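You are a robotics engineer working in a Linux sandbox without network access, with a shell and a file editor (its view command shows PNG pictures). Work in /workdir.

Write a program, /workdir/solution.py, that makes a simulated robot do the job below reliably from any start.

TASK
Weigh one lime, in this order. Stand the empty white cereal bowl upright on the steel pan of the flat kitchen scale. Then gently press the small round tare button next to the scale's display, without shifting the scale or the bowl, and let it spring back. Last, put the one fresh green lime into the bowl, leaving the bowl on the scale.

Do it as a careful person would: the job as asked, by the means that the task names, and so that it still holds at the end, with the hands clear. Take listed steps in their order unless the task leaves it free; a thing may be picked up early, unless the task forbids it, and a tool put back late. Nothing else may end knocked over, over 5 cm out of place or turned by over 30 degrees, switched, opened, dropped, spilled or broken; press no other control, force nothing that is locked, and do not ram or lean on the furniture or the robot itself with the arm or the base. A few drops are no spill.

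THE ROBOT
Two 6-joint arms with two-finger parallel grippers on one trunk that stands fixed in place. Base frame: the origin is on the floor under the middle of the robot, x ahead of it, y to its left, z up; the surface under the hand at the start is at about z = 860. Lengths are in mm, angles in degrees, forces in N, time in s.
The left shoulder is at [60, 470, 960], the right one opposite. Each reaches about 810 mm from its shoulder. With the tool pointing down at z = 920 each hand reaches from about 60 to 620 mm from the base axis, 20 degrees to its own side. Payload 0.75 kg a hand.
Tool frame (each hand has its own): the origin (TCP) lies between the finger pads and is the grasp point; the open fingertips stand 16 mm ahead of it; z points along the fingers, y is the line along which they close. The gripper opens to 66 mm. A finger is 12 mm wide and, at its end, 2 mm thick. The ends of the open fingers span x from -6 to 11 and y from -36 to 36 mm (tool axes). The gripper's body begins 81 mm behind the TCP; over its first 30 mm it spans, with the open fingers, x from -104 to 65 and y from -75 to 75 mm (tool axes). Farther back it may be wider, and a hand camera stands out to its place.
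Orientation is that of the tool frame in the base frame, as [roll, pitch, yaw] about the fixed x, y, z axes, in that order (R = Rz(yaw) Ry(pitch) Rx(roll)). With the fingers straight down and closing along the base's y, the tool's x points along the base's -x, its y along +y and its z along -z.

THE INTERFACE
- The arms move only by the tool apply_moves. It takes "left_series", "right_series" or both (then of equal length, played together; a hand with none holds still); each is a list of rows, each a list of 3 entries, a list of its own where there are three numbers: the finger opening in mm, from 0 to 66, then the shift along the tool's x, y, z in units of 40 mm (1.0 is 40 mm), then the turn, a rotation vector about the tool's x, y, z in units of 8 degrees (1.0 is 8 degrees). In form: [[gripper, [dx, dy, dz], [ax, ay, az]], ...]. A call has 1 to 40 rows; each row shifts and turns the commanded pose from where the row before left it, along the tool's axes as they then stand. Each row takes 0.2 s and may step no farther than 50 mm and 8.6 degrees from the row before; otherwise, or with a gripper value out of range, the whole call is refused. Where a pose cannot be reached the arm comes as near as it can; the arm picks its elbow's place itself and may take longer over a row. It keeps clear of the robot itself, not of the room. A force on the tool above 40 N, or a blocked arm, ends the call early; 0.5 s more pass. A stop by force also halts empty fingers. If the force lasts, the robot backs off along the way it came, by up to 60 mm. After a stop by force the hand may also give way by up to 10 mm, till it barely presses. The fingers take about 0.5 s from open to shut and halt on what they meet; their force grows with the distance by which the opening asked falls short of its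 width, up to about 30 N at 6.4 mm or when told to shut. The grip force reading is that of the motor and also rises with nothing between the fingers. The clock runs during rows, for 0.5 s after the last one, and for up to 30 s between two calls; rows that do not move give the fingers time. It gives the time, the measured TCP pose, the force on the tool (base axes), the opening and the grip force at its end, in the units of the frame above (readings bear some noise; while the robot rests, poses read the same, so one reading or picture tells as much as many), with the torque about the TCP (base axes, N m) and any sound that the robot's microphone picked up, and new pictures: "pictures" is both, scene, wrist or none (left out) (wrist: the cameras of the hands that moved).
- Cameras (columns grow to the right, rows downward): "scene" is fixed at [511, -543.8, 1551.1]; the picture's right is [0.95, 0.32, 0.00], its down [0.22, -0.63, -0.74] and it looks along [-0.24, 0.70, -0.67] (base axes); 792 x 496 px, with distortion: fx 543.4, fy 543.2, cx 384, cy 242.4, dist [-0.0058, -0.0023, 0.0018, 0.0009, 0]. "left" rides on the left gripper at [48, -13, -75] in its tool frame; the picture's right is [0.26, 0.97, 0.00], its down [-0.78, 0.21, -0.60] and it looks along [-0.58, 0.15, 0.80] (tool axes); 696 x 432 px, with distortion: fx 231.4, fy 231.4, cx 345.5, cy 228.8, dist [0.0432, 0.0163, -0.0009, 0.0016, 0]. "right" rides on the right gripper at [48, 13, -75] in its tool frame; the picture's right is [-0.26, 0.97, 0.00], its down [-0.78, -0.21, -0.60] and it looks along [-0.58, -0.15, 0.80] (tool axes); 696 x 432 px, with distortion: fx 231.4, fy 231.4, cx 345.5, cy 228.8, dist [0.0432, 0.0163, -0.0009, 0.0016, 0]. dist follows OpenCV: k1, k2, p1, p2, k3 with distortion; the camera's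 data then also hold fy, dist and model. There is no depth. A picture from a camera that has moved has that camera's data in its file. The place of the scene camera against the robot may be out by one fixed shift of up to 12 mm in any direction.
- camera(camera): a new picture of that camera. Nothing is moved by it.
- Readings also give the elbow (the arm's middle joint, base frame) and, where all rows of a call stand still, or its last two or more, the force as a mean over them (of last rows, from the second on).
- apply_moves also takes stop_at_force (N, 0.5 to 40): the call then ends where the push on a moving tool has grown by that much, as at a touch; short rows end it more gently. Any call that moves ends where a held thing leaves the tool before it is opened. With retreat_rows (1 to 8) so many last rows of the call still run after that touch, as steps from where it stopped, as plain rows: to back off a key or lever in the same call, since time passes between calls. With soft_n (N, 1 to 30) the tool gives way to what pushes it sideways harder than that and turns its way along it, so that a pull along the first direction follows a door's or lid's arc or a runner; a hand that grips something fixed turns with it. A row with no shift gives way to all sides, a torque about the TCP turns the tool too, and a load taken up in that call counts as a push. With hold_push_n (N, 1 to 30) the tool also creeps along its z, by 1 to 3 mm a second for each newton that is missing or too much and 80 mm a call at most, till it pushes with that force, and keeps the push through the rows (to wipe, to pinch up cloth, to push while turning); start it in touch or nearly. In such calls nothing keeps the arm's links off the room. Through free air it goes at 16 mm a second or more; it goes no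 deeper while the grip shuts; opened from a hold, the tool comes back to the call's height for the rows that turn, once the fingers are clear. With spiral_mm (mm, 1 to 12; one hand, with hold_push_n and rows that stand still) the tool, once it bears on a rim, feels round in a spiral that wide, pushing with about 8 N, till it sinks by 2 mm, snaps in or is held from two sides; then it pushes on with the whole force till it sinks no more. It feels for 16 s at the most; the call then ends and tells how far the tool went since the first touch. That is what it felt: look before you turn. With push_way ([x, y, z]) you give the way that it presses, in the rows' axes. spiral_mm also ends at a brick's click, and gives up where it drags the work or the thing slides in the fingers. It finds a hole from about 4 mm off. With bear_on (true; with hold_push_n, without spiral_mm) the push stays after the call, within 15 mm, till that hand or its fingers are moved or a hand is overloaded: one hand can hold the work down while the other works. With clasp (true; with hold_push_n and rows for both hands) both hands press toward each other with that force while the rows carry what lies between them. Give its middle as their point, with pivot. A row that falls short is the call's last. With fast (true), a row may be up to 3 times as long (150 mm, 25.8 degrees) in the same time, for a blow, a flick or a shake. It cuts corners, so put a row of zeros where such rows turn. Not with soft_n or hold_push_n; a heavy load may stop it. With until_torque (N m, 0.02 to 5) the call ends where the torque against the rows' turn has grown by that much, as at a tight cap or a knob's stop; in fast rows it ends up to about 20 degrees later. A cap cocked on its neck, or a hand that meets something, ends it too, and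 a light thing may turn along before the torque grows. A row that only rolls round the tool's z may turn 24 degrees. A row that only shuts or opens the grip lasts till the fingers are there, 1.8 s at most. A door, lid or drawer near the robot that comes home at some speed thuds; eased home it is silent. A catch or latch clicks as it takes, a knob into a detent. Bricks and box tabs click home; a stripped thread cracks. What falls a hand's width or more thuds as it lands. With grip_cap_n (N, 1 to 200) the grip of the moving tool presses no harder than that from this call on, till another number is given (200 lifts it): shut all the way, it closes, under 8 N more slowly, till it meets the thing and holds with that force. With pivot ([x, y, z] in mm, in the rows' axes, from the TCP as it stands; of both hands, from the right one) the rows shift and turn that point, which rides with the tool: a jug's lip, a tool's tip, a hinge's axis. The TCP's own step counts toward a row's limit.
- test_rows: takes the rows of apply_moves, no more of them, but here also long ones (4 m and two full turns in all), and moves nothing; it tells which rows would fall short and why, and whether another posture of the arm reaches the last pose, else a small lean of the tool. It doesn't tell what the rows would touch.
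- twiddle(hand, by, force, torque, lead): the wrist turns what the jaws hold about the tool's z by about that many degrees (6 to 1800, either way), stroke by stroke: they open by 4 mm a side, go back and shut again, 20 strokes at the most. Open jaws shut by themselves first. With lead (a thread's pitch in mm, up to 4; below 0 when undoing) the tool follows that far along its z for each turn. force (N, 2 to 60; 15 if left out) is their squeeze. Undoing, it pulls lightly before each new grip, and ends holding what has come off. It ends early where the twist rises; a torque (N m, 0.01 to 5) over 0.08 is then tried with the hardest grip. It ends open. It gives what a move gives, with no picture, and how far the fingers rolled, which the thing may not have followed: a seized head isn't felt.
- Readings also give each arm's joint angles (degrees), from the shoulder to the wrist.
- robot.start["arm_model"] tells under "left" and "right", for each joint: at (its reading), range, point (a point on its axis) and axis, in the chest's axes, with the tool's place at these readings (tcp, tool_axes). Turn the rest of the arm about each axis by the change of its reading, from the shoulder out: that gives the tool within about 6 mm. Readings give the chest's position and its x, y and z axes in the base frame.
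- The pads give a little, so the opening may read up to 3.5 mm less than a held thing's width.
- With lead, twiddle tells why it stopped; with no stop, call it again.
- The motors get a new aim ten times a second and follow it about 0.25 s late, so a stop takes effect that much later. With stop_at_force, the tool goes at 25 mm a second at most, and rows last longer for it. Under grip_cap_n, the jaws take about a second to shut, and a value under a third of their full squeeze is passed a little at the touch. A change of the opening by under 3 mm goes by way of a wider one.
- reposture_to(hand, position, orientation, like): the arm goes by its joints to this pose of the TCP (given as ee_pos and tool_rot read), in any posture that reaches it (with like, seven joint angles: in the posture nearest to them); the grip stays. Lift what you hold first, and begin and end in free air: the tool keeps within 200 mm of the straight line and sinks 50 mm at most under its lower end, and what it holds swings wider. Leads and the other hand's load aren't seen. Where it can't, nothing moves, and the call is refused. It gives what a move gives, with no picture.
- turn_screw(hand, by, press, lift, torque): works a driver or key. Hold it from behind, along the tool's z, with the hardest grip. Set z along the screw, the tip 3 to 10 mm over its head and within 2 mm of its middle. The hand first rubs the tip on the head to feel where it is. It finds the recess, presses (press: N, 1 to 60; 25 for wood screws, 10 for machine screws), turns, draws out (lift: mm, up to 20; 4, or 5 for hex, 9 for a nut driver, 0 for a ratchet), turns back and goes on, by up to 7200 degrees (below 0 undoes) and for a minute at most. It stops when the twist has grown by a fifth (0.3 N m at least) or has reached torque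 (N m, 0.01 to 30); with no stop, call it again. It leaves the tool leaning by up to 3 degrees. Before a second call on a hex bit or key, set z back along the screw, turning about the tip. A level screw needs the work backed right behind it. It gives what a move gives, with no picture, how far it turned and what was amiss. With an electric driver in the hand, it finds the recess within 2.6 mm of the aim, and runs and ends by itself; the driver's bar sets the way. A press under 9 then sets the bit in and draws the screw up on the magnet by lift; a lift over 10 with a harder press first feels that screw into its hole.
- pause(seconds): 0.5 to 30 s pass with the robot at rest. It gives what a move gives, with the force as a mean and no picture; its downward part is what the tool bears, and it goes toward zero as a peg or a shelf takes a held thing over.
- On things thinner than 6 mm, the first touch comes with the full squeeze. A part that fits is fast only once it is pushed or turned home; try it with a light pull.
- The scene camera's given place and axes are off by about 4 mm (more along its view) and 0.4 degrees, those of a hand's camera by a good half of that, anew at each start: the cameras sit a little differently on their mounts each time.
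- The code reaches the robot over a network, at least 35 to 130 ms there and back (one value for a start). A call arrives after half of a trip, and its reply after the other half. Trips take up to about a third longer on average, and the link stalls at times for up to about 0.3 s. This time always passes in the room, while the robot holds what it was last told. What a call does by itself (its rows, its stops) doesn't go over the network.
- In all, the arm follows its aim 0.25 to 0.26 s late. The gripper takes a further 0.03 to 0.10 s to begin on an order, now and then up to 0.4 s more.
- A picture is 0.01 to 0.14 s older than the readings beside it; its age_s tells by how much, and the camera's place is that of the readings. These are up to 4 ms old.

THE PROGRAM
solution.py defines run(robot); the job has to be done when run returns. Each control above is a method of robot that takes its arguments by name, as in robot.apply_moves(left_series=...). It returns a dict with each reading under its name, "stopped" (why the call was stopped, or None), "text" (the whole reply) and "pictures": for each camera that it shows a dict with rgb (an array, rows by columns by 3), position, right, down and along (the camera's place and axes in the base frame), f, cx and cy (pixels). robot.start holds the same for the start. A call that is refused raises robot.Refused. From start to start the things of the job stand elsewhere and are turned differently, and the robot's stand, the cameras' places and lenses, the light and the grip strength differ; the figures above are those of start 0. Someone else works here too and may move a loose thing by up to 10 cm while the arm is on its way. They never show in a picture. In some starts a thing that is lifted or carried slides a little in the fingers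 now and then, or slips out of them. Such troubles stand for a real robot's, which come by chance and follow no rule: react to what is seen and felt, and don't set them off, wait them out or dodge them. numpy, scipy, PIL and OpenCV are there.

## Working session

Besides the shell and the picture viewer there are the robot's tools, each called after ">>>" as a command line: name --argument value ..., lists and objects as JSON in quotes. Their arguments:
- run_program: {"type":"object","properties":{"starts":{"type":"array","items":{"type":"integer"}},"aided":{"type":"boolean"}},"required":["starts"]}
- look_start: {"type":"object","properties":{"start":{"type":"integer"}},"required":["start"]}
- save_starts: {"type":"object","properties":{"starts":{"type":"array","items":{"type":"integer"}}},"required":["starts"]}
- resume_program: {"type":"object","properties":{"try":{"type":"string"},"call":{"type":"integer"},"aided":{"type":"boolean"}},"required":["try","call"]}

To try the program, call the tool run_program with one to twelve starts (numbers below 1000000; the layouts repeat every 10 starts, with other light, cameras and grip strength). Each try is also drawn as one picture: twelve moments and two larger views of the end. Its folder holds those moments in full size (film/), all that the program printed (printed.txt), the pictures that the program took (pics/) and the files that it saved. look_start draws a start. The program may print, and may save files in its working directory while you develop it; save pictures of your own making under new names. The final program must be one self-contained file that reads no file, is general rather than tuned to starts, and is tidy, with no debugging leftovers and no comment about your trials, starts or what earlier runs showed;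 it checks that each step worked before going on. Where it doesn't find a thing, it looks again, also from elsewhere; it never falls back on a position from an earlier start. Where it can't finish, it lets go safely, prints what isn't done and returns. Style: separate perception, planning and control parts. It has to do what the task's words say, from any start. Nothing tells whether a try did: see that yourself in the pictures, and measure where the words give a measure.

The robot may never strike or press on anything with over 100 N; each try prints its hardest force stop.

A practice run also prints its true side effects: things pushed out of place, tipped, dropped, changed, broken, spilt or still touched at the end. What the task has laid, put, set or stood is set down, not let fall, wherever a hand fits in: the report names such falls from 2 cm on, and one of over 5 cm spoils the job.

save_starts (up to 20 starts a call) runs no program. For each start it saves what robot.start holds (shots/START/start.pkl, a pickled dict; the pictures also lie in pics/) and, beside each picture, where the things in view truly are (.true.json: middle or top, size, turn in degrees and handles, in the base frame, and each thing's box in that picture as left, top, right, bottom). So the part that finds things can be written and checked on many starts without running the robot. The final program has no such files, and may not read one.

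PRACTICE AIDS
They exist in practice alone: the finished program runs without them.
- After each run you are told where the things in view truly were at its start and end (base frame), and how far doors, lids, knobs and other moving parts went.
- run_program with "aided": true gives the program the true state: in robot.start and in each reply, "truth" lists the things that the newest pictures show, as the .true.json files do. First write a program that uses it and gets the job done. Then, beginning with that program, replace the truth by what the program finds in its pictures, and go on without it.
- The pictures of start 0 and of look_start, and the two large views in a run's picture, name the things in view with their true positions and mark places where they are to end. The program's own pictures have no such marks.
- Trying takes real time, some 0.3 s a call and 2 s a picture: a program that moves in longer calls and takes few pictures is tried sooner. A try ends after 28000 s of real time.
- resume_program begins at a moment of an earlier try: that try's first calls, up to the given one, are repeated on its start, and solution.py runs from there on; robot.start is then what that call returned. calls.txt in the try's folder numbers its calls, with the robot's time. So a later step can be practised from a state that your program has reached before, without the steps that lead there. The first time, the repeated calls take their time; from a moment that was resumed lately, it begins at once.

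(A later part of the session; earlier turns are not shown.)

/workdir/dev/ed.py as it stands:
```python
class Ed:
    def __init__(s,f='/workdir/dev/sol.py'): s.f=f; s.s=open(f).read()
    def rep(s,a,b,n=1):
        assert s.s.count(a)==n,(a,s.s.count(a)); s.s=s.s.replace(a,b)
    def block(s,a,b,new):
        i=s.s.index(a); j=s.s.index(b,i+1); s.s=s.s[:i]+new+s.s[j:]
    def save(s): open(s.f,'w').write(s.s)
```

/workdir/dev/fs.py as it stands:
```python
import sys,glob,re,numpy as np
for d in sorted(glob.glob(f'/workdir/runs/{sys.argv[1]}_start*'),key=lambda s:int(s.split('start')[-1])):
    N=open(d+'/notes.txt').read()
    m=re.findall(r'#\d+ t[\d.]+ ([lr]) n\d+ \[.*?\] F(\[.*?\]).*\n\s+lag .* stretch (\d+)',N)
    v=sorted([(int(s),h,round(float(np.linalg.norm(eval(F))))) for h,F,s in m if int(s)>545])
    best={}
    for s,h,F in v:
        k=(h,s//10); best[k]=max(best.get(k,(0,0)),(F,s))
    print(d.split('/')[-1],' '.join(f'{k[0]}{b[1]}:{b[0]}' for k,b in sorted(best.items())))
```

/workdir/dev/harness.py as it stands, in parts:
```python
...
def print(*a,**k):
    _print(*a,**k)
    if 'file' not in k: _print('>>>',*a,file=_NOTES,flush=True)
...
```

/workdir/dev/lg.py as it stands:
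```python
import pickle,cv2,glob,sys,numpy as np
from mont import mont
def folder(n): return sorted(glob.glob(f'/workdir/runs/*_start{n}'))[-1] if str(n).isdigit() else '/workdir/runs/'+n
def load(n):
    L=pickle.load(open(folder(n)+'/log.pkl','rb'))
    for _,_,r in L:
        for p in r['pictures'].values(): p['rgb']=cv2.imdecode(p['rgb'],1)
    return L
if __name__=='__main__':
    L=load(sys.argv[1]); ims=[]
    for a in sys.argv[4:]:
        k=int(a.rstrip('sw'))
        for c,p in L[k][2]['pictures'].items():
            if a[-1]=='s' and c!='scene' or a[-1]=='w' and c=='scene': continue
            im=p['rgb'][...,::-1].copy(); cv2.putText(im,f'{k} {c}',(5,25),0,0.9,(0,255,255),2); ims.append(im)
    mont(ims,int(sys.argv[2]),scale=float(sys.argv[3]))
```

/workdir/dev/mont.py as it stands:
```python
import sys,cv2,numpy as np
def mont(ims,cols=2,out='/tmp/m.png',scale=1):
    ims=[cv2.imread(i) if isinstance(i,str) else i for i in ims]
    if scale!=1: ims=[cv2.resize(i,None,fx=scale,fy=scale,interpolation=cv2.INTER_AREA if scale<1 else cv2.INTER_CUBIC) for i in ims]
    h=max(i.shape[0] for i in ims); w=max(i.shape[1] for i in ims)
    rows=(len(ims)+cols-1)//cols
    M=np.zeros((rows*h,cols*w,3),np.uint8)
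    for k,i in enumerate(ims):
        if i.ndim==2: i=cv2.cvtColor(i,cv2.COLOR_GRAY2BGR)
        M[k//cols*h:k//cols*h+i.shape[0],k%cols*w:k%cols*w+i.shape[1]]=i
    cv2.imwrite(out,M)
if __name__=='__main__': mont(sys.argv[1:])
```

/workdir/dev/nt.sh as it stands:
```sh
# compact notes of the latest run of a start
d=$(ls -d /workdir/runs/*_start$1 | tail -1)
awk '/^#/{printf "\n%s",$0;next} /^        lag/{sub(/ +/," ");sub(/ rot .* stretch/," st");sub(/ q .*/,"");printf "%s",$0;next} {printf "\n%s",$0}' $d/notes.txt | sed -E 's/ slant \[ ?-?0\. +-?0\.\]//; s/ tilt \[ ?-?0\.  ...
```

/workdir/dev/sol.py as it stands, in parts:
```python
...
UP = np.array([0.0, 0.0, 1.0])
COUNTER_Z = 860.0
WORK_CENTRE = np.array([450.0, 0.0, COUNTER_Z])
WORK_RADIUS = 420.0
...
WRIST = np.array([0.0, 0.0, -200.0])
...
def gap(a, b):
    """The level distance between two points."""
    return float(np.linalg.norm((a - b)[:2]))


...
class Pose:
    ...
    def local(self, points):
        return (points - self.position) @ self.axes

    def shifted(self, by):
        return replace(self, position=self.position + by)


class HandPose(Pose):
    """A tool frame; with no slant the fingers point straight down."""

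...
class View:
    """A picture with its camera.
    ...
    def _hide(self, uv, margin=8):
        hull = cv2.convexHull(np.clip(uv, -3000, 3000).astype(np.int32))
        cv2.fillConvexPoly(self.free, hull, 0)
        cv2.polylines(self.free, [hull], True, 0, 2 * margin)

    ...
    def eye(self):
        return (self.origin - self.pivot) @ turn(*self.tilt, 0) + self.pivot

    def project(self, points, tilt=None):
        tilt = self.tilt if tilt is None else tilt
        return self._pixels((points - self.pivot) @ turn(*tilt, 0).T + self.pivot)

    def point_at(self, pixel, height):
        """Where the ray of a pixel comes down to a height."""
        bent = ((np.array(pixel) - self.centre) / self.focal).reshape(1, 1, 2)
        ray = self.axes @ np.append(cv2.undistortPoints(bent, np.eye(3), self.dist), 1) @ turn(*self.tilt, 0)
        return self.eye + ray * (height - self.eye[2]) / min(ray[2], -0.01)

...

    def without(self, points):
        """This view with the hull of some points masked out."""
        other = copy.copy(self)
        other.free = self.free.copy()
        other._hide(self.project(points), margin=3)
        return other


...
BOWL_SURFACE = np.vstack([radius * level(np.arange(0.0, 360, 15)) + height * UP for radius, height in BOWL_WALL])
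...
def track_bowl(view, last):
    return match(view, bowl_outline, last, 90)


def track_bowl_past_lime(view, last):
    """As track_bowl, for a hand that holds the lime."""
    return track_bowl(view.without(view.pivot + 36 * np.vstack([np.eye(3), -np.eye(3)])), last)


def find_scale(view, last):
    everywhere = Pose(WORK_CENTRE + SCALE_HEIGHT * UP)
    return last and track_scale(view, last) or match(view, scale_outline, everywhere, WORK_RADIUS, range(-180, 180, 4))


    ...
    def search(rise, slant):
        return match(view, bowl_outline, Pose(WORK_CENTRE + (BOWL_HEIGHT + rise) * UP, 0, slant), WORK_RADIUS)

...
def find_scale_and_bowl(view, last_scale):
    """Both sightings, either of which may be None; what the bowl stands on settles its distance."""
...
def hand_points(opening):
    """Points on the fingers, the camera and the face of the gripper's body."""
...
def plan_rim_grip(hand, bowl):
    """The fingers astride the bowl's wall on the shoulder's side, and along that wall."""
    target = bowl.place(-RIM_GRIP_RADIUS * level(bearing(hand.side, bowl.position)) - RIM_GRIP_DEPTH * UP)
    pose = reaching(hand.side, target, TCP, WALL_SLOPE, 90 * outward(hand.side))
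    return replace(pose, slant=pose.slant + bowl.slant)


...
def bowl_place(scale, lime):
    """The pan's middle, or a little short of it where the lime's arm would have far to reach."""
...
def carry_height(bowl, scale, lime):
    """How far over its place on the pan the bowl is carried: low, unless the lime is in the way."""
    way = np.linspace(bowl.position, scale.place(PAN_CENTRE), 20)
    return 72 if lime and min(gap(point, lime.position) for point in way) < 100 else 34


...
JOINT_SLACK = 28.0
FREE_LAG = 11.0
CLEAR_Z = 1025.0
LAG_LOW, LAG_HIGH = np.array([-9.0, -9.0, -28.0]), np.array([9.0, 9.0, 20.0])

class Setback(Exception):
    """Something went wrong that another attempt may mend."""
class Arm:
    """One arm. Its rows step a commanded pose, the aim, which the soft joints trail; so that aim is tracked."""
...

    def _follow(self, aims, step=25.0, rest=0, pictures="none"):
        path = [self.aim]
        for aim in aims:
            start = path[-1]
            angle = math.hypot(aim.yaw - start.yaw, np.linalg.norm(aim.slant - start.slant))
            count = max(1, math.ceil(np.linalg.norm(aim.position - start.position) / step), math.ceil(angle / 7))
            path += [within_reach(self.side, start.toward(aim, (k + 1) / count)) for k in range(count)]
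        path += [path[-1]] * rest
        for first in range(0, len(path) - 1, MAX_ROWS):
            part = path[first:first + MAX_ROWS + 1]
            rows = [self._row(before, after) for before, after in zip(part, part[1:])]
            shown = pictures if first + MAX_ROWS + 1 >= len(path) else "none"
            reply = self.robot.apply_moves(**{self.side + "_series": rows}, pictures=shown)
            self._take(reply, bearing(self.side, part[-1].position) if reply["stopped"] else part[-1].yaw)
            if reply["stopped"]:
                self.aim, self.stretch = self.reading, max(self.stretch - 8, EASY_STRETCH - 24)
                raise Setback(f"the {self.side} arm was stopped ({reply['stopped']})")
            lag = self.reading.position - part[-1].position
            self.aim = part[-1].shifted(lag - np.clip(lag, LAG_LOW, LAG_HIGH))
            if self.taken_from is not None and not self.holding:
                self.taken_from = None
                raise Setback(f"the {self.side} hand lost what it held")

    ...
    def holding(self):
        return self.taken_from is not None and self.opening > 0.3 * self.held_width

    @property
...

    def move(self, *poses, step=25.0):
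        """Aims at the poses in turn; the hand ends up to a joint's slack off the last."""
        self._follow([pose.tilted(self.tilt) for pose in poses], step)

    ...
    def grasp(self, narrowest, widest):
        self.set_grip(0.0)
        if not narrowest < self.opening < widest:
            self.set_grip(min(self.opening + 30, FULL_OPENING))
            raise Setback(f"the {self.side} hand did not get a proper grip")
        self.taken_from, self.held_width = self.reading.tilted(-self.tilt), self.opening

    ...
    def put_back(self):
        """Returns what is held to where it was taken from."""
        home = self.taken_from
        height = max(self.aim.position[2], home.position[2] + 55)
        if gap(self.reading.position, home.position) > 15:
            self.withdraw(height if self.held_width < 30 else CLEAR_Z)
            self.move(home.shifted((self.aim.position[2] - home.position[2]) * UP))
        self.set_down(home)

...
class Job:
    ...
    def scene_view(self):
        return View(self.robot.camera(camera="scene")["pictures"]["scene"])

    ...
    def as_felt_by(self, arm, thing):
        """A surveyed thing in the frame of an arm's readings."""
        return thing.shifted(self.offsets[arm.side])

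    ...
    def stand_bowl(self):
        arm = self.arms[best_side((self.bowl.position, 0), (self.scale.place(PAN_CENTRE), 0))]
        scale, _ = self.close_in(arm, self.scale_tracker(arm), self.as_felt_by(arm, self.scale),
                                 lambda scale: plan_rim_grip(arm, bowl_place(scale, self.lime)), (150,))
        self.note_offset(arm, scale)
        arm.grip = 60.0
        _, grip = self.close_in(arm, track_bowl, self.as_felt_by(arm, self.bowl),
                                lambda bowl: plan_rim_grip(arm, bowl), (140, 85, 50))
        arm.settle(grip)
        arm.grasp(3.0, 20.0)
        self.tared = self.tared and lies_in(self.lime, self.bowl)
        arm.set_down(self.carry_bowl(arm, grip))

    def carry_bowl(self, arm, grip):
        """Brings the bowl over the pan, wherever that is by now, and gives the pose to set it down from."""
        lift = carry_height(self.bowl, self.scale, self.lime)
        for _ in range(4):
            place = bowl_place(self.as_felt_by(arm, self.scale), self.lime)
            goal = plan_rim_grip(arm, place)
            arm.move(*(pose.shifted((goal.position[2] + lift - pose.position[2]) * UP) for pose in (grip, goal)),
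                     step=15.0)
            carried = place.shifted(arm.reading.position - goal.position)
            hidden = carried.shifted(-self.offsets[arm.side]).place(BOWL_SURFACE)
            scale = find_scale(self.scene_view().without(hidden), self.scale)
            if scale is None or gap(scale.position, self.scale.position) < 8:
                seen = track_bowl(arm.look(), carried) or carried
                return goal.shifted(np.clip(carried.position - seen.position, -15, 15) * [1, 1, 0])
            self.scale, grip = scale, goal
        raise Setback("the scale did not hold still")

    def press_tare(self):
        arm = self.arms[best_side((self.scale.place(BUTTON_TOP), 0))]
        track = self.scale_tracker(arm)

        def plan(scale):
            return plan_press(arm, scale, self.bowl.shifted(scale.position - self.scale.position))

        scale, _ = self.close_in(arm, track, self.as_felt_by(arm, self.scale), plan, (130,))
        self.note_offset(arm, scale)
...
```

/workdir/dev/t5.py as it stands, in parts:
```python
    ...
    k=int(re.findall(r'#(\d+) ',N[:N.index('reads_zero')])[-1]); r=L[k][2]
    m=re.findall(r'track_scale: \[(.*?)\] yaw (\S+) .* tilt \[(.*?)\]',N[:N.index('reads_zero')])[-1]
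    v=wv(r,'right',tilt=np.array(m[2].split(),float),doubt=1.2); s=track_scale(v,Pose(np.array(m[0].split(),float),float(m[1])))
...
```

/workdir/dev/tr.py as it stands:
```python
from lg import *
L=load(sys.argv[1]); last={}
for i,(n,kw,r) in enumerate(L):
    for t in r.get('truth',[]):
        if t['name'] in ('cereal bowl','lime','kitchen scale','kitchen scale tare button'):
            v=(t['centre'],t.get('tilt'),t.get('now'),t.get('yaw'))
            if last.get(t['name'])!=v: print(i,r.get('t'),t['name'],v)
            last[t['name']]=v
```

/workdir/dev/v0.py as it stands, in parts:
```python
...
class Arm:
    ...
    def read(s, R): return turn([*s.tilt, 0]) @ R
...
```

```bash
cd /workdir/dev && python3 an.py 007; python3 fs.py 007; sh nt.sh 9 | head -50; python3 tr.py 9 | head -20
```

```text
007_start0 lgrip11 fall2 rgrip43 fall12 off[ -5. -11.] shift0 tilt0 F36 0.87 0.92 0.92 0.98 0.85 None: [] ['True'] lean ['39'] ['click'] []
007_start7 lgrip10 fall1 rgrip42 fall3 off[ 3. -3.] shift0 tilt0 F29 0.91 0.86 0.98 0.97 0.96 None: [] ['True'] lean ['24'] ['click'] []
007_start8 lgrip10 fall2 rgrip42 fall16 off[-3. -6.] shift3 tilt0 F31 0.78 0.83 0.93 0.85 0.97 None: ['track_bowl'] ['True'] lean ['36'] ['click'] []
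007_start9 lgrip9 LOST1 rgrip41 fall8 off[1. 1.] shift2 tilt3 F29 0.86 0.82 0.93 0.95 0.96 None: ['track_scale', 'track_bowl'] ['True'] lean ['22'] ['click'] ['Setback: the left hand did not get a proper grip.']
007_start10 lgrip10 fall3 rgrip43 fall15 off[  1. -14.] shift0 tilt0 F34 0.74 0.79 0.87 0.97 0.93 None: [] ['True'] lean ['38'] ['click'] []
007_start11 lgrip10 w4@23 fall4 rgrip41 fall2 off[5. 0.] shift0 tilt0 F27 0.87 0.79 0.97 0.95 0.95 None: ['track_scale', 'track_bowl'] ['True'] lean ['22'] ['click'] []
007_start12 lgrip10 fall1 rgrip42 fall5 off[ 2. -1.] shift0 tilt0 F27 0.86 0.81 1.00 0.98 0.94 None: [] ['True'] lean ['21'] ['click'] []
007_start13 lgrip3 fall2 lgrip43 fall8 off[ 7. -2.] shift0 tilt0 F34 0.91 0.92 0.98 0.73 0.87 None: [] ['True'] lean ['31'] ['click'] []
007_start0 l547:25 l553:21 r548:24 r555:26 r568:30 r578:16 r588:36 r593:11
007_start7 l554:21 r567:28 r572:29 r582:7
007_start8 l555:25 r548:18 r556:25 r569:27 r586:31 r591:7
007_start9 l549:9 l559:29 l560:23 r566:23 r570:25
007_start10 l549:21 l553:23 l562:21 r556:9 r569:31 r573:12 r585:34 r591:9
007_start11 l552:24 r566:24 r571:20
007_start12 l548:3 l552:27 r569:22 r574:18
007_start13 l547:21 l552:27 l561:26 l579:31 l587:9 l590:34 r563:9

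#1 t3.3 l n13 [267.1, 316.1, 1119.7] F[8.8, -8.5, 7.7] w66.1/0.1 lag [ 2.1 -3.9 -0.3] st 441
#2 t6.5 r n13 [266.8, -318.1, 1118.4] F[7.4, 8.0, 6.7] w65.9/0.1 lag [ 1.8 1.9 -1.6] st 441
#3 tNone {'camera': 'scene'} ['scene'] 
 find_scale_and_bowl: [477.8 -21.4 881.8] yaw 0.3 sup 1.00 seen 1.00 (2.4s)
 find_scale_and_bowl: [436.3 178.6 931.8] yaw -0.0 sup 0.99 seen 0.91 (2.4s)
 find_lime: [280.7 -54.6 887.5] yaw 5.1 sup 0.95 seen 1.00 (0.2s)
#4 t12.8 l n14 [411.6, 74.7, 1082.0] F[-14.4, 17.3, -11.7] w66.1/0.1 ['left'] lag [-1. 2.3 2.3] st 556
 track_scale: [478.4 -16.9 880.1] yaw -1.3 tilt [ 0.9 -0.3] sup 0.92 seen 0.91 (0.3s)
#5 t15.9 l n11 [340.3, 253.3, 1045.4] F[10.4, -9.2, 5.7] w59.9/0.0 ['left'] lag [ 0.4 -3.7 -5.2] st 399
 track_bowl: [439.8 177.6 931.8] yaw 0.0 tilt [1.8 0.4] sup 0.82 seen 0.87 (0.2s)
#6 t17.8 l n5 [357.9, 240.1, 1005.5] F[1.1, -1.5, 7.2] w59.9/0.0 ['left'] lag [-0.2 -0.4 4.8] st 388
 track_bowl: [440.2 179.4 933.9] yaw -0.0 tilt [2.1 0.9] sup 0.91 seen 0.83 (0.2s)
#7 t19.4 l n4 [367.5, 232.8, 974.7] F[0.4, -0.3, 6.8] w59.9/0.0 ['left'] lag [-0.3 -1.9 4.8] st 382
 track_bowl: [439.8 180.4 933.6] yaw -0.0 tilt [2. 0.8] sup 0.95 seen 0.79 (0.2s)
#8 t21.2 l n5 [381.6, 224.2, 924.3] F[0.9, -2.5, 6.1] w59.9/0.1 lag [ 0.3 -3. 6.5] st 371
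#9 t22.8 l n3 [381.9, 224.4, 922.6] F[-0.4, -0.9, 7.0] w3.0/32.8 lag [ 0.6 -2.8 4.8] st 371
#10 t25.0 l n3 [381.8, 224.2, 922.7] F[-2.9, 1.9, -1.8] w33.1/0.1 lag [ 0.5 -3. 4.9] st 371
>>> Setback: the left hand did not get a proper grip.
#11 t26.9 l n7 [359.3, 242.0, 1014.1] F[0.0, 0.8, -9.7] w33.1/0.1 lag [ -0.4 0.3 -10.9] st 405
#12 t29.0 l n7 [265.5, 320.2, 1114.4] F[0.0, -1.0, -8.3] w65.7/0.0 lag [ 0.5 0.2 -5.6] st 444
#13 tNone {'camera': 'scene'} ['scene'] 
 track_scale: [477.9 -21.2 882.2] yaw 0.3 sup 1.00 seen 1.00 (0.2s)
 find_scale_and_bowl: [477.9 -21.2 882.2] yaw 0.3 sup 1.00 seen 1.00 (0.7s)
 find_scale_and_bowl: [438.2 180.7 932.2] yaw -0.0 sup 1.00 seen 0.88 (0.7s)
 find_lime: [281. -54.4 888. ] yaw 5.2 sup 0.97 seen 1.00 (0.1s)
#14 t33.3 l n14 [412.0, 80.0, 1078.7] F[-13.4, 16.1, -8.4] w65.7/0.1 ['left'] lag [-0.8 3.3 0.2] st 560
 track_scale: [480.5 -18. 882.1] yaw -1.4 tilt [1.3 0.3] sup 0.90 seen 0.95 (0.3s)
#15 t36.2 l n10 [345.3, 255.7, 1049.0] F[10.5, -8.9, 5.2] w60.1/0.1 ['left'] lag [ 1.9 -1.5 -3.7] st 404
 track_bowl: [442.2 179.8 933.8] yaw -0.0 tilt [2. 0.8] sup 0.90 seen 0.86 (0.1s)
#16 t38.0 l n5 [360.6, 242.2, 1008.1] F[0.0, 1.4, 4.5] w60.1/0.1 ['left'] lag [0.5 0. 5.4] st 391
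 track_bowl: [441.9 181.4 934.2] yaw 0.0 tilt [2.3 1. ] sup 0.90 seen 0.83 (0.2s)
#17 t39.6 l n4 [369.5, 234.9, 975.8] F[1.7, -1.7, 7.6] w60.1/0.1 ['left'] lag [ 0.3 -1.4 5.6] st 383
 track_bowl: [441.2 182.2 933.2] yaw -0.0 tilt [2.1 0.7] sup 0.92 seen 0.79 (0.2s)
#18 t41.5 l n5 [383.0, 225.0, 922.7] F[1.7, -2.3, 6.0] w60.1/0.0 lag [ 1.1 -3.2 6.1] st 370
#19 t43.0 l n3 [382.7, 226.8, 919.7] F[-0.8, -0.6, 5.5] w8.8/32.9 lag [ 0.8 -1.4 3.1] st 370
#20 t47.2 l n18 [447.6, 40.6, 969.1] F[-18.3, 19.6, -9.8] w8.9/33.2 lag [-1.5 3.4 -4. ] st 559
#21 tNone {'camera': 'scene'} ['scene'] 
 track_scale: None
#22 t50.5 l n2 [447.8, 39.6, 969.4] F[-13.8, 14.7, -7.9] w8.8/33.3 ['left'] lag [-1.3 2.4 -3.7] st 559
 track_bowl: None
#23 t51.6 l n2 [450.9, 35.3, 958.8] F[4.0, -2.8, 4.4] w8.8/33.2 lag [0.6 0.6 1.9] st 555
#24 t52.4 l n1 [449.8, 36.7, 949.6] F[5.8, -6.0, 4.4] w8.8/33.1 lag [ 1.3 0.1 -1.6] st 551
#25 t53.3 l n2 [449.1, 36.9, 945.4] F[6.2, -5.7, 3.7] w8.8/33.1 lag [ 1. 0.1 -2.3] st 549
#26 t54.3 l n2 [448.5, 36.9, 941.5] F[6.5, -6.3, 2.6] w8.8/33.1 lag [ 0.4 -0.1 -2.7] st 548
#27 t55.2 l n2 [448.6, 37.2, 939.2] F[5.9, -5.5, 3.2] w8.8/33.0 lag [ 0.2 0.1 -1.5] st 547
#28 t56.2 l n2 [448.9, 37.1, 937.8] F[3.8, -4.0, 4.7] w8.8/33.3 lag [0.3 0. 0.6] st 546
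#29 t57.2 l n2 [450.7, 35.2, 937.7] F[6.7, -6.4, 7.6] w3.0/33.2 lag [ 2. -1.9 4. ] st 545
#30 t58.1 l n2 [450.6, 35.3, 937.6] F[13.9, -14.3, 12.9] w3.0/33.2 lag [ 2.7 -2.8 7.4] st 543
#31 t60.3 l n3 [450.8, 35.1, 938.0] F[0.3, -0.6, -0.2] w33.2/0.0 lag [ 2.9 -3. 7.8] st 543
0 0.0 cereal bowl ([440.0, 180.0, 894.0], 0, None, -90.0)
0 0.0 kitchen scale tare button ([394.0, -75.0, 879.0], None, -0.0, None)
0 0.0 lime ([283.0, -53.0, 883.0], 0, None, -172.0)
0 0.0 kitchen scale ([480.0, -20.0, 869.0], 0, None, -90.0)
9 22.8 cereal bowl ([441.0, 183.0, 895.0], 2, None, -87.0)
10 25.0 cereal bowl ([442.0, 182.0, 894.0], 0, None, -87.0)
19 43.0 cereal bowl ([443.0, 182.0, 895.0], 2, None, -87.0)
20 47.2 cereal bowl ([498.0, -14.0, 944.0], 1, None, -97.0)
22 50.5 cereal bowl ([498.0, -15.0, 944.0], 1, None, -97.0)
23 51.6 cereal bowl ([501.0, -20.0, 934.0], 2, None, -97.0)
24 52.4 cereal bowl ([500.0, -19.0, 924.0], 1, None, -97.0)
25 53.3 cereal bowl ([499.0, -18.0, 920.0], 1, None, -97.0)
26 54.3 cereal bowl ([499.0, -18.0, 916.0], 1, None, -97.0)
27 55.2 cereal bowl ([499.0, -18.0, 914.0], 1, None, -97.0)
28 56.2 cereal bowl ([499.0, -18.0, 913.0], 2, None, -97.0)
29 57.2 cereal bowl ([499.0, -19.0, 914.0], 3, None, -97.0)
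31 60.3 cereal bowl ([500.0, -19.0, 912.0], 0, None, -97.0)
42 78.3 kitchen scale tare button ([394.0, -75.0, 879.0], None, 0.1, None)
43 79.2 kitchen scale tare button ([394.0, -75.0, 878.0], None, 0.8, None)
44 80.2 kitchen scale tare button ([394.0, -75.0, 877.0], None, 2.0, None)
```

```bash
cd /workdir/dev && python3 lg.py 9 2 1 21s 22w && for s in 0 7 8 10 11 12 13; do echo == $s; sh nt.sh $s | grep -A3 -m2 "camera" | tail -4 | cut -c1-140; done
```

```text
== 0
#15 tNone {'camera': 'scene'} ['scene'] 
 track_scale: [526.8 34.2 885.9] yaw -0.4 sup 0.99 seen 0.84 (0.2s)
#16 t36.8 l n2 [487.4, 81.3, 965.2] F[-16.9, 14.5, -7.0] w11.0/29.9 ['left'] lag [-1.5 2.5 -5.1] st 547
 track_bowl: [545. 37.1 976.5] yaw 0.0 tilt [-1.8 0.6] sup 0.97 seen 0.29 (0.1s)
== 7
#11 tNone {'camera': 'scene'} ['scene'] 
 track_scale: [475.6 -22.5 884. ] yaw 0.5 sup 1.00 seen 0.85 (0.2s)
#12 t28.4 l n2 [444.7, 33.2, 971.6] F[-15.0, 17.4, -7.3] w9.9/32.7 ['left'] lag [-0. 4.1 -2. ] st 543
 track_bowl: [491.5 -20.9 983.6] yaw 0.0 tilt [-2.7 -2.5] sup 0.95 seen 0.34 (0.1s)
== 8
#11 tNone {'camera': 'scene'} ['scene'] 
 track_scale: [533.1 31. 884. ] yaw 0.1 sup 0.97 seen 0.66 (0.3s)
#12 t28.5 l n2 [483.8, 73.2, 965.5] F[-17.2, 16.7, -8.5] w9.9/30.4 ['left'] lag [-0.7 3.6 -4.3] st 542
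 track_bowl: None
== 10
#11 tNone {'camera': 'scene'} ['scene'] 
 track_scale: [524.8 18.5 891.6] yaw 0.0 sup 0.93 seen 0.84 (0.2s)
#12 t29.2 l n2 [485.3, 78.8, 966.3] F[-7.5, 6.7, -3.4] w10.2/31.1 ['left'] lag [-0.8 2.7 -5.2] st 549
 track_bowl: [535.9 35.9 980.7] yaw -0.0 tilt [-1.7 1. ] sup 0.79 seen 0.28 (0.1s)
== 11
#15 tNone {'camera': 'scene'} ['scene'] 
 track_scale: None
#16 t38.2 l n2 [448.6, 45.3, 971.4] F[-13.9, 16.7, -7.8] w10.4/33.1 ['left'] lag [-0.7 2.6 -3.2] st 545
 track_bowl: None
== 12
#11 tNone {'camera': 'scene'} ['scene'] 
 track_scale: [482.6 -10.9 882.2] yaw -0.4 sup 0.99 seen 0.85 (0.3s)
#12 t28.7 l n2 [447.4, 34.2, 968.7] F[-16.7, 18.0, -8.1] w9.6/32.6 ['left'] lag [-0.7 2.1 -3.7] st 552
 track_bowl: [498.2 -18.6 982. ] yaw -0.0 tilt [-0.5 -0.8] sup 0.95 seen 0.32 (0.2s)
== 13
#11 tNone {'camera': 'scene'} ['scene'] 
 track_scale: [531.1 37.8 887.1] yaw 0.1 sup 0.95 seen 0.77 (0.2s)
#12 t28.8 l n2 [498.0, 86.5, 969.2] F[-18.2, 17.3, -8.1] w3.3/33.2 ['left'] lag [-0.9 3.4 -4.2] st 552
 track_bowl: [556.3 50.2 978.6] yaw 0.0 tilt [ 0.6 -1.6] sup 0.97 seen 0.30 (0.1s)
```

View /tmp/m.png

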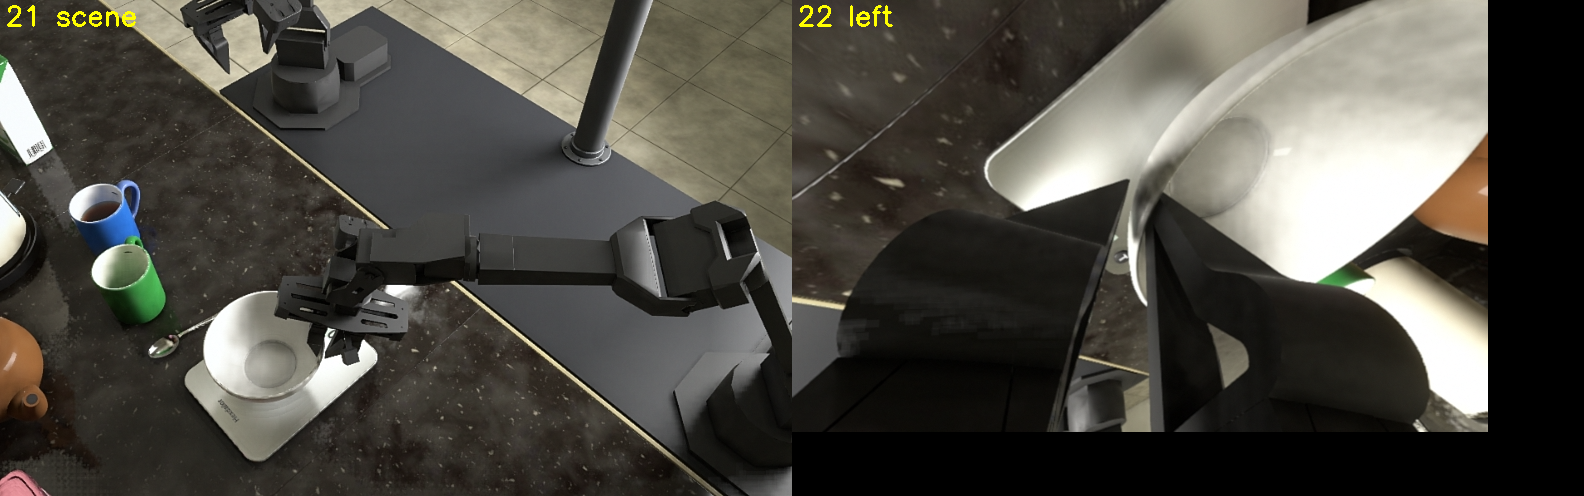

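```bash
cd /workdir/dev && cat > e2.py <<'E'
from ed import Ed
e=Ed()
e.block("    def carry_bowl(self","    def press_tare",'''    def carry_bowl(self, arm, grip):
        """Brings the bowl over the pan, wherever that is by now, and gives the pose to set it down from."""
        lift = carry_height(self.bowl, self.scale, self.lime)
        for _ in range(4):
            place = bowl_place(self.scale, self.lime)
            goal = plan_rim_grip(arm, self.as_felt_by(arm, place))
            height = goal.position[2] + lift
            arm.move(grip.at_height(height), goal.at_height(height), step=15.0)
            carried = place.shifted(arm.reading.position - goal.position)
            view = self.scene_view().without(*(part - self.offsets[arm.side] for part in arm.parts()))
            scale = find_scale(view.without(carried.place(BOWL_SURFACE)), self.scale)
            if scale is None or gap(scale.position, self.scale.position) < 8:
                return goal.shifted(-np.clip(carried_bowl_offset(view, carried), -15, 15))
            self.scale, grip = scale, goal
        raise Setback("the scale did not hold still")

''')
e.rep('''        return replace(self, position=self.position + by)
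''','''        return replace(self, position=self.position + by)

    def at_height(self, height):
        return self.shifted((height - self.position[2]) * UP)
''')
e.rep('''    def without(self, points):
        """This view with the hull of some points masked out."""
        other = copy.copy(self)
        other.free = self.free.copy()
        other._hide(self.project(points), margin=3)
''','''    def without(self, *bodies):
        """This view with the hull of each set of points masked out."""
        other = copy.copy(self)
        other.free = self.free.copy()
        for points in bodies:
            other._hide(self.project(points), margin=3)
''')
e.rep('''view.pivot + 36 * np.vstack([np.eye(3), -np.eye(3)])), last)
''','''view.pivot + 36 * STAR), last)


def carried_bowl_offset(view, expected):
    """How far aside of its expected place the bowl hangs in the fingers; zero where it can't be seen."""
    bowl = track_bowl(view, expected)
    if bowl is None:
        return np.zeros(3)
    return view.point_at(view.project(bowl.position), expected.position[2]) - expected.position
''')
e.rep('''COUNTER_Z = 860.0
''','''STAR = np.vstack([np.eye(3), -np.eye(3)])
COUNTER_Z = 860.0
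''')
e.rep('''        return self.taken_from is not None and self.opening > 0.3 * self.held_width
''','''        return self.taken_from is not None and self.opening > EMPTY_OPENING
''')
e.rep('''    def move(self, *poses''','''    def parts(self):
        """Points that span the fingers, the gripper's body and the forearm."""
        hand = self.reading.place(hand_points(self.opening))
        behind = self.reading.local(hand)[:, 2] < -60
        wrist = self.reading.place(WRIST) + 60 * STAR
        elbow = self.reply[self.side + "_elbow"] + 60 * STAR
        return hand[~behind], np.vstack([hand[behind], wrist]), np.vstack([wrist, elbow])

    def move(self, *poses''')
e.rep("FREE_LAG = 11.0\n","FREE_LAG = 11.0\nEMPTY_OPENING = 1.2\n")
e.rep("arm.grasp(3.0, 20.0)","arm.grasp(EMPTY_OPENING, 20.0)")
e.rep("self.move(home.shifted((self.aim.position[2] - home.position[2]) * UP))","self.move(home.at_height(self.aim.position[2]))")
e.save()
E
python3 e2.py && cat > t6.py <<'E'
import sol,re,numpy as np,cv2,types
from sol import *
from lg import load,folder
from mont import mont
np.set_printoptions(suppress=True,precision=1)
ims=[]
for s in (0,7,8,9,10,11,12,13):
    L=load(s); N=open(folder(s)+'/notes.txt').read()
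    k=[i for i,(n,kw,r) in enumerate(L) if n=='camera' and 'left_series' in L[i-1][1] and L[i-1][1]['left_series'][0][0]==0][0]
    k0=[i for i in range(k) if L[i][0]=='camera'][-1]
    sc,bw=find_scale_and_bowl(View(L[k0][2]['pictures']['scene']),None)
    txt=N[N.index(f'#{k0+1} '):]
    felt=np.array([float(x) for x in re.search(r'track_scale: \[(.*?)\]',txt).group(1).split()])
    off=felt-sc.position
    arm=Arm(types.SimpleNamespace(start=L[k-1][2]),'left')
    # expected bowl from the hand
    place=bowl_place(sc,None); goal=plan_rim_grip(arm,place.shifted(off))
    carried=place.shifted(arm.reading.position-goal.position)
    view=View(L[k][2]['pictures']['scene']).without(*(p-off for p in arm.parts()))
    s2=find_scale(view.without(carried.place(BOWL_SURFACE)),sc); b=track_bowl(view,carried)
    o=carried_bowl_offset(view,carried)
    T={}
    for n,kw,r in L[:k+2]: T.update({t['name']:t for t in r.get('truth',[])})
    true=np.array(T['cereal bowl']['centre'])-np.array(T['kitchen scale']['centre'])
    print(s,'scale',s2 and (s2.position-sc.position,round(s2.support,2),round(s2.seen,2)),'bowl',b and (round(b.support,2),round(b.seen,2)),'err before',(carried.position-sc.position-true)[:2],'after',(carried.position+o-sc.position-true)[:2],'z',round((carried.position-sc.position-true)[2]-34+9,1))
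    im=(view.rgb[...,::-1]*255*(0.5+0.5*view.free[...,None])).astype(np.uint8); im[view.free==0]=im[view.free==0]//2+np.array([60,0,60],np.uint8); ims.append(im)
mont(ims,3,scale=0.7)
E
python3 t6.py
```

```text
0 scale (array([ 0.1, -1.8,  0.4]), np.float64(0.99), np.float64(0.84)) bowl (np.float64(0.83), np.float64(0.84)) err before [-5.7 -5.8] after [0.2 3.6] z -2.8
7 scale (array([ 0.7, -1.8,  1.6]), np.float64(1.0), np.float64(0.85)) bowl (np.float64(0.96), np.float64(0.91)) err before [-0.4 -0.8] after [-0.8  2.8] z 0.5
8 scale (array([ 1.2, -2.2,  2.2]), np.float64(0.96), np.float64(0.67)) bowl (np.float64(0.72), np.float64(0.9)) err before [-4.6 -6.2] after [-1.6  5.3] z -2.8
9 scale (array([0.3, 0.7, 1. ]), np.float64(1.0), np.float64(0.32)) bowl (np.float64(0.95), np.float64(0.67)) err before [-1.4 -1.4] after [-1.5  0.8] z -2.0
10 scale (array([-0.1, -2.7,  1.3]), np.float64(0.93), np.float64(0.84)) bowl (np.float64(0.69), np.float64(0.85)) err before [-3.5 -5.7] after [0.6 2.8] z -4.2
11 scale (array([0.3, 0.1, 0.1]), np.float64(1.0), np.float64(0.29)) bowl (np.float64(0.95), np.float64(0.66)) err before [-3.4 -4.4] after [-2.5 -1.1] z -1.2
12 scale (array([ 0.2, -1.3,  1.1]), np.float64(0.99), np.float64(0.85)) bowl (np.float64(0.88), np.float64(0.87)) err before [-2.9 -3.4] after [-0.5  0. ] z -0.4
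13 scale (array([ 0.2, -2.2,  0.2]), np.float64(0.95), np.float64(0.77)) bowl (np.float64(0.93), np.float64(0.89)) err before [ -9.3 -12.9] after [0.2 0.4] z 3.5
```

View /tmp/m.png

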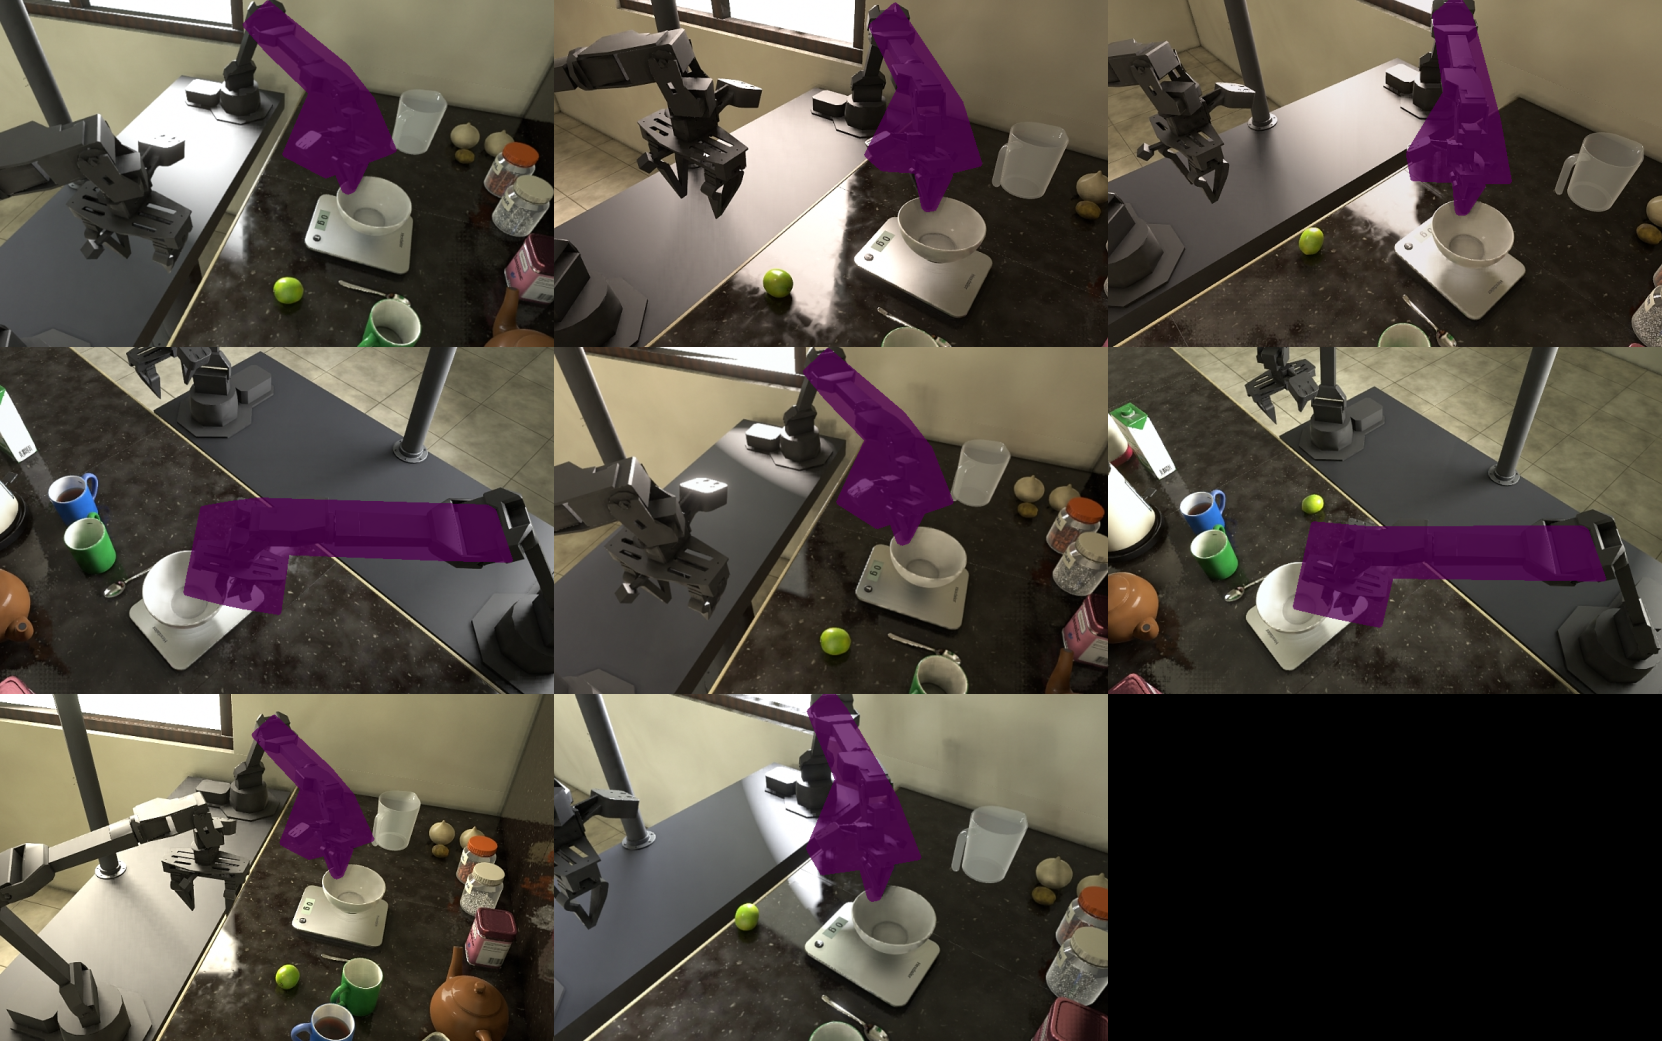

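```bash
cd /workdir/dev && sh nt.sh 10 | tail -48; python3 tr.py 10 | grep lime; python3 tr.py 11 | head -24; sh nt.sh 8 | tail -18 | head -12;  python3 tr.py 8 | tail -8
```

```text
#33 t58.0 r n2 [444.9, -33.9, 902.1] F[-11.9, -13.0, -0.5] w0.0/21.8 lag [-1.2 0.9 3.1] st 531
#34 t59.0 r n2 [446.1, -32.9, 902.3] F[3.6, 3.4, 4.5] w0.0/21.3 lag [0.3 2.6 5.3] st 530
#35 t60.0 r n2 [445.3, -33.8, 898.9] F[5.8, 8.0, 5.5] w0.0/21.4 lag [0.4 2.9 3.9] st 528
#36 t60.9 r n2 [444.4, -34.8, 895.8] F[4.9, 6.9, 4.5] w0.0/21.2 lag [-0. 2.6 2.8] st 527
#37 t61.9 r n2 [444.5, -35.0, 894.5] F[6.3, 7.8, 4.3] w0.0/21.8 lag [0.1 2.7 3.5] st 526
#38 t62.9 r n2 [444.9, -34.7, 894.2] F[5.0, 7.3, 5.2] w0.0/21.1 lag [0.6 3.1 5.2] st 525
#39 t63.8 r n2 [444.9, -34.7, 892.9] F[5.8, 7.7, 5.9] w0.0/21.1 ['heard: click'] lag [0.9 3.4 5.9] st 524
#40 t64.8 r n2 [444.8, -34.4, 891.8] F[4.7, 6.9, 8.8] w0.0/20.9 lag [0.8 3.7 8.3] st 524
#41 t66.5 r n6 [443.2, -37.3, 989.1] F[-1.9, -2.1, -9.1] w0.0/20.9 lag [ -1.1 -2. -24.1] st 568
#42 t69.1 r n10 [443.3, -37.3, 992.2] F[-0.8, -0.9, -8.5] w0.0/21.3 ['right'] lag [ -1. -2. -21.] st 568
 track_scale: [532.2 21.2 875.6] yaw 1.3 tilt [-3.2 1.4] sup 0.95 seen 0.73 (0.2s)
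 reads_zero: True
#43 t70.4 r n2 [443.1, -37.2, 1005.8] F[-5.1, -5.5, -8.9] w0.0/21.8 lag [ -1.2 -1.9 -19.2] st 573
#44 t73.8 r n14 [268.2, -316.1, 1117.2] F[9.4, 9.1, 8.0] w66.1/0.0 lag [ 3.2 3.9 -2.8] st 445
#45 tNone {'camera': 'scene'} ['scene'] 
 track_scale: [524.8 18.2 892.1] yaw -0.1 sup 0.97 seen 0.86 (0.3s)
 find_scale_and_bowl: [524.8 18.2 892.1] yaw -0.1 sup 0.97 seen 0.86 (0.7s)
 find_scale_and_bowl: [544.4 7.3 960.1] yaw -0.0 sup 0.97 seen 1.00 (0.7s)
 find_lime: [ 418.3 -177.8 898.1] yaw 13.7 sup 1.00 seen 1.00 (0.1s)
#46 t78.1 r n13 [407.4, -196.4, 1028.8] F[-13.6, -12.7, -6.6] w66.1/0.0 ['right'] lag [-1.9 -4.7 1.4] st 504
 track_lime: [ 419.8 -180.3 889.6] yaw 30.0 tilt [-2.2 1.4] sup 0.87 seen 1.00 (0.2s)
#47 t80.1 r n5 [414.2, -185.9, 974.8] F[-3.6, -3.1, 0.3] w66.1/0.1 ['right'] lag [ 0.6 -0. 4.6] st 482
 track_lime: [ 420.8 -179.5 886. ] yaw 30.4 tilt [-2.2 1.4] sup 0.87 seen 1.00 (0.1s)
#48 t81.9 r n4 [418.3, -182.9, 944.5] F[3.7, 1.8, 7.4] w66.1/0.0 ['right'] lag [ 0.4 -0.4 7.5] st 474
 track_lime: [ 421. -178.2 884.1] yaw 30.6 tilt [-2.2 1.4] sup 0.87 seen 1.00 (0.2s)
#49 t84.1 r n5 [425.1, -176.3, 889.7] F[3.2, 1.6, 6.8] w66.1/0.1 lag [2.6 0.5 6.8] st 463
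#50 t85.4 r n3 [425.6, -175.8, 888.9] F[9.0, 6.9, 11.3] w43.0/31.1 lag [3.1 1. 6. ] st 463
#51 t87.8 r n9 [412.0, -183.4, 1010.4] F[-1.0, -2.4, -9.2] w43.0/30.9 lag [ -0.9 -1. -14.6] st 510
 plan_lime_release: [543.7 -0.3 933.3] yaw -125.8 lean 36
#52 t93.4 r n25 [498.7, -65.5, 1039.7] F[-4.6, -3.5, 0.9] w43.0/31.1 ['right'] lag [-0.4 -3.2 1.2] st 550
 track_bowl: [549.5 15.9 944.3] yaw -0.0 tilt [-3.2 1.1] sup 1.00 seen 0.67 (0.1s)
 plan_lime_release: [546. 11. 925.2] yaw -125.2 lean 38
#53 t95.2 r n5 [518.5, -33.9, 993.7] F[-5.9, -6.4, 0.3] w43.0/30.4 ['right'] lag [ 2.7 -2.1 1.6] st 556
 track_bowl: [549.3 16.8 943.7] yaw 0.0 tilt [-3.6 0.8] sup 1.00 seen 0.54 (0.2s)
 plan_lime_release: [545.8 11.8 924.6] yaw -125.1 lean 38
#54 t96.9 r n4 [531.0, -14.1, 961.2] F[-21.8, -21.1, -6.5] w43.0/30.8 ['right'] lag [ 1.2 -3.3 1.1] st 569
 track_bowl: [549. 15.9 943.5] yaw 0.0 tilt [-3.5 0.3] sup 1.00 seen 0.47 (0.2s)
 plan_lime_release: [545.5 10.9 924.4] yaw -125.2 lean 38
#55 t98.5 r n4 [544.1, 11.9, 925.0] F[-24.4, -23.5, -4.9] w43.0/30.2 lag [-0.2 -2.3 1.8] st 585
#56 t99.9 r n3 [544.2, 12.2, 924.9] F[-7.6, -7.5, 1.0] w54.3/0.0 lag [-0.1 -2. 1.7] st 585
#57 t101.9 r n7 [527.3, -4.8, 997.9] F[-2.5, -1.4, -8.6] w54.3/0.0 lag [ -0.6 2.2 -27.1] st 591
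#58 t108.8 r n32 [266.7, -316.6, 1119.7] F[10.2, 7.9, 7.7] w65.9/0.0 lag [ 1.7 3.4 -0.3] st 445
#59 tNone {'camera': 'scene'} ['scene'] 
 track_scale: [524.8 18. 892.2] yaw -0.1 sup 0.95 seen 0.85 (0.4s)
 find_scale_and_bowl: [524.8 18. 892.2] yaw -0.1 sup 0.95 seen 0.85 (0.9s)
 find_scale_and_bowl: [544.7 7.1 960.2] yaw -0.0 sup 0.97 seen 1.00 (0.9s)
 find_lime: [554.4 20.4 923.4] yaw 45.0 sup 1.00 seen 1.00 (0.2s)
>>> Done: the bowl is on the scale, tared, with the lime in it.
0 0.0 lime ([423.0, -167.0, 883.0], 0, None, -149.0)
50 85.4 lime ([425.0, -169.0, 883.0], 1, None, -148.0)
51 87.8 lime ([410.0, -177.0, 1004.0], 3, None, -147.0)
52 93.4 lime ([500.0, -61.0, 1040.0], 45, None, 56.0)
53 95.2 lime ([520.0, -29.0, 994.0], 47, None, 57.0)
54 96.9 lime ([533.0, -9.0, 961.0], 46, None, 57.0)
55 98.5 lime ([545.0, 16.0, 925.0], 47, None, 58.0)
56 99.9 lime ([559.0, 31.0, 910.0], 4, None, 48.0)
0 0.0 cereal bowl ([440.0, 180.0, 894.0], 0, None, -90.0)
0 0.0 kitchen scale tare button ([394.0, -75.0, 879.0], None, -0.0, None)
0 0.0 lime ([294.0, -253.0, 883.0], 0, None, 163.0)
0 0.0 kitchen scale ([480.0, -20.0, 869.0], 0, None, -90.0)
7 19.8 cereal bowl ([369.0, 171.0, 894.0], 0, None, -91.0)
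13 30.4 cereal bowl ([371.0, 175.0, 897.0], 5, None, -87.0)
14 35.1 cereal bowl ([499.0, -11.0, 944.0], 3, None, -90.0)
15 None cereal bowl ([499.0, -11.0, 944.0], 2, None, -90.0)
16 38.2 cereal bowl ([500.0, -12.0, 944.0], 2, None, -90.0)
17 39.5 cereal bowl ([502.0, -16.0, 934.0], 3, None, -90.0)
18 40.3 cereal bowl ([500.0, -15.0, 923.0], 3, None, -90.0)
19 41.4 cereal bowl ([500.0, -15.0, 920.0], 3, None, -90.0)
20 42.4 cereal bowl ([500.0, -14.0, 917.0], 3, None, -90.0)
21 43.5 cereal bowl ([500.0, -15.0, 916.0], 3, None, -90.0)
22 44.5 cereal bowl ([500.0, -16.0, 914.0], 3, None, -90.0)
23 45.6 cereal bowl ([501.0, -17.0, 916.0], 7, None, -90.0)
24 47.5 cereal bowl ([503.0, -20.0, 912.0], 0, None, -90.0)
38 69.8 kitchen scale tare button ([394.0, -75.0, 877.0], None, 1.6, None)
39 70.9 kitchen scale tare button ([394.0, -75.0, 877.0], None, 2.0, None)
40 72.8 kitchen scale tare button ([394.0, -75.0, 879.0], None, -0.0, None)
49 91.8 lime ([295.0, -250.0, 883.0], 1, None, 163.0)
50 94.1 lime ([281.0, -270.0, 1003.0], 1, None, 162.0)
51 97.6 lime ([463.0, -50.0, 1037.0], 19, None, -137.0)
52 99.2 lime ([476.0, -33.0, 995.0], 20, None, -136.0)
 track_bowl: [543.7 9.9 942.3] yaw 0.0 tilt [0.2 2.6] sup 0.83 seen 0.60 (0.1s)
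 plan_lime_release: [538.8 6.6 920.5] yaw 214.8 lean 35
#47 t87.0 r n5 [495.5, -22.6, 990.2] F[-17.1, -17.2, -3.9] w41.5/28.3 ['right'] lag [-3.3 -1.4 0.1] st 556
 track_bowl: [548.8 9.9 939.7] yaw -0.0 tilt [0.7 2.8] sup 1.00 seen 0.43 (0.2s)
 plan_lime_release: [543.9 6.6 917.9] yaw 214.5 lean 35
#48 t88.7 r n4 [520.1, -9.8, 953.7] F[-19.0, -19.5, -3.3] w41.5/28.3 ['right'] lag [-2.5 -1.8 -1. ] st 569
 track_bowl: [549.7 10.8 940.7] yaw -0.0 tilt [1. 3.1] sup 1.00 seen 0.39 (0.2s)
 plan_lime_release: [544.8 7.4 919.8] yaw 214.5 lean 36
#49 t90.4 r n4 [544.4, 7.0, 923.9] F[-21.6, -22.2, -2.9] w41.5/27.9 lag [-2.9 -2.2 3.1] st 586
#50 t91.8 r n3 [546.1, 7.2, 924.0] F[-15.7, -16.1, -0.2] w53.4/0.1 lag [-1.2 -2. 3.2] st 586
#51 t93.8 r n7 [529.0, -8.7, 996.7] F[1.2, 0.9, -6.4] w53.6/0.1 lag [ 3.5 -0.7 -28. ] st 591
#52 t98.2 r n19 [267.8, -318.5, 1117.5] F[10.2, 8.5, 7.1] w65.5/0.1 lag [ 2.8 1.5 -2.5] st 444
44 78.5 lime ([300.0, -170.0, 883.0], 0, None, 124.0)
45 80.9 lime ([294.0, -188.0, 1006.0], 3, None, 123.0)
46 85.2 lime ([474.0, -24.0, 1036.0], 44, None, -128.0)
47 87.0 lime ([494.0, -6.0, 991.0], 43, None, -127.0)
48 88.7 lime ([519.0, 7.0, 954.0], 43, None, -128.0)
49 90.4 lime ([543.0, 24.0, 925.0], 44, None, -128.0)
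50 91.8 cereal bowl ([542.0, 23.0, 912.0], 0, None, -100.0)
50 91.8 lime ([547.0, 32.0, 909.0], 30, None, -111.0)
```

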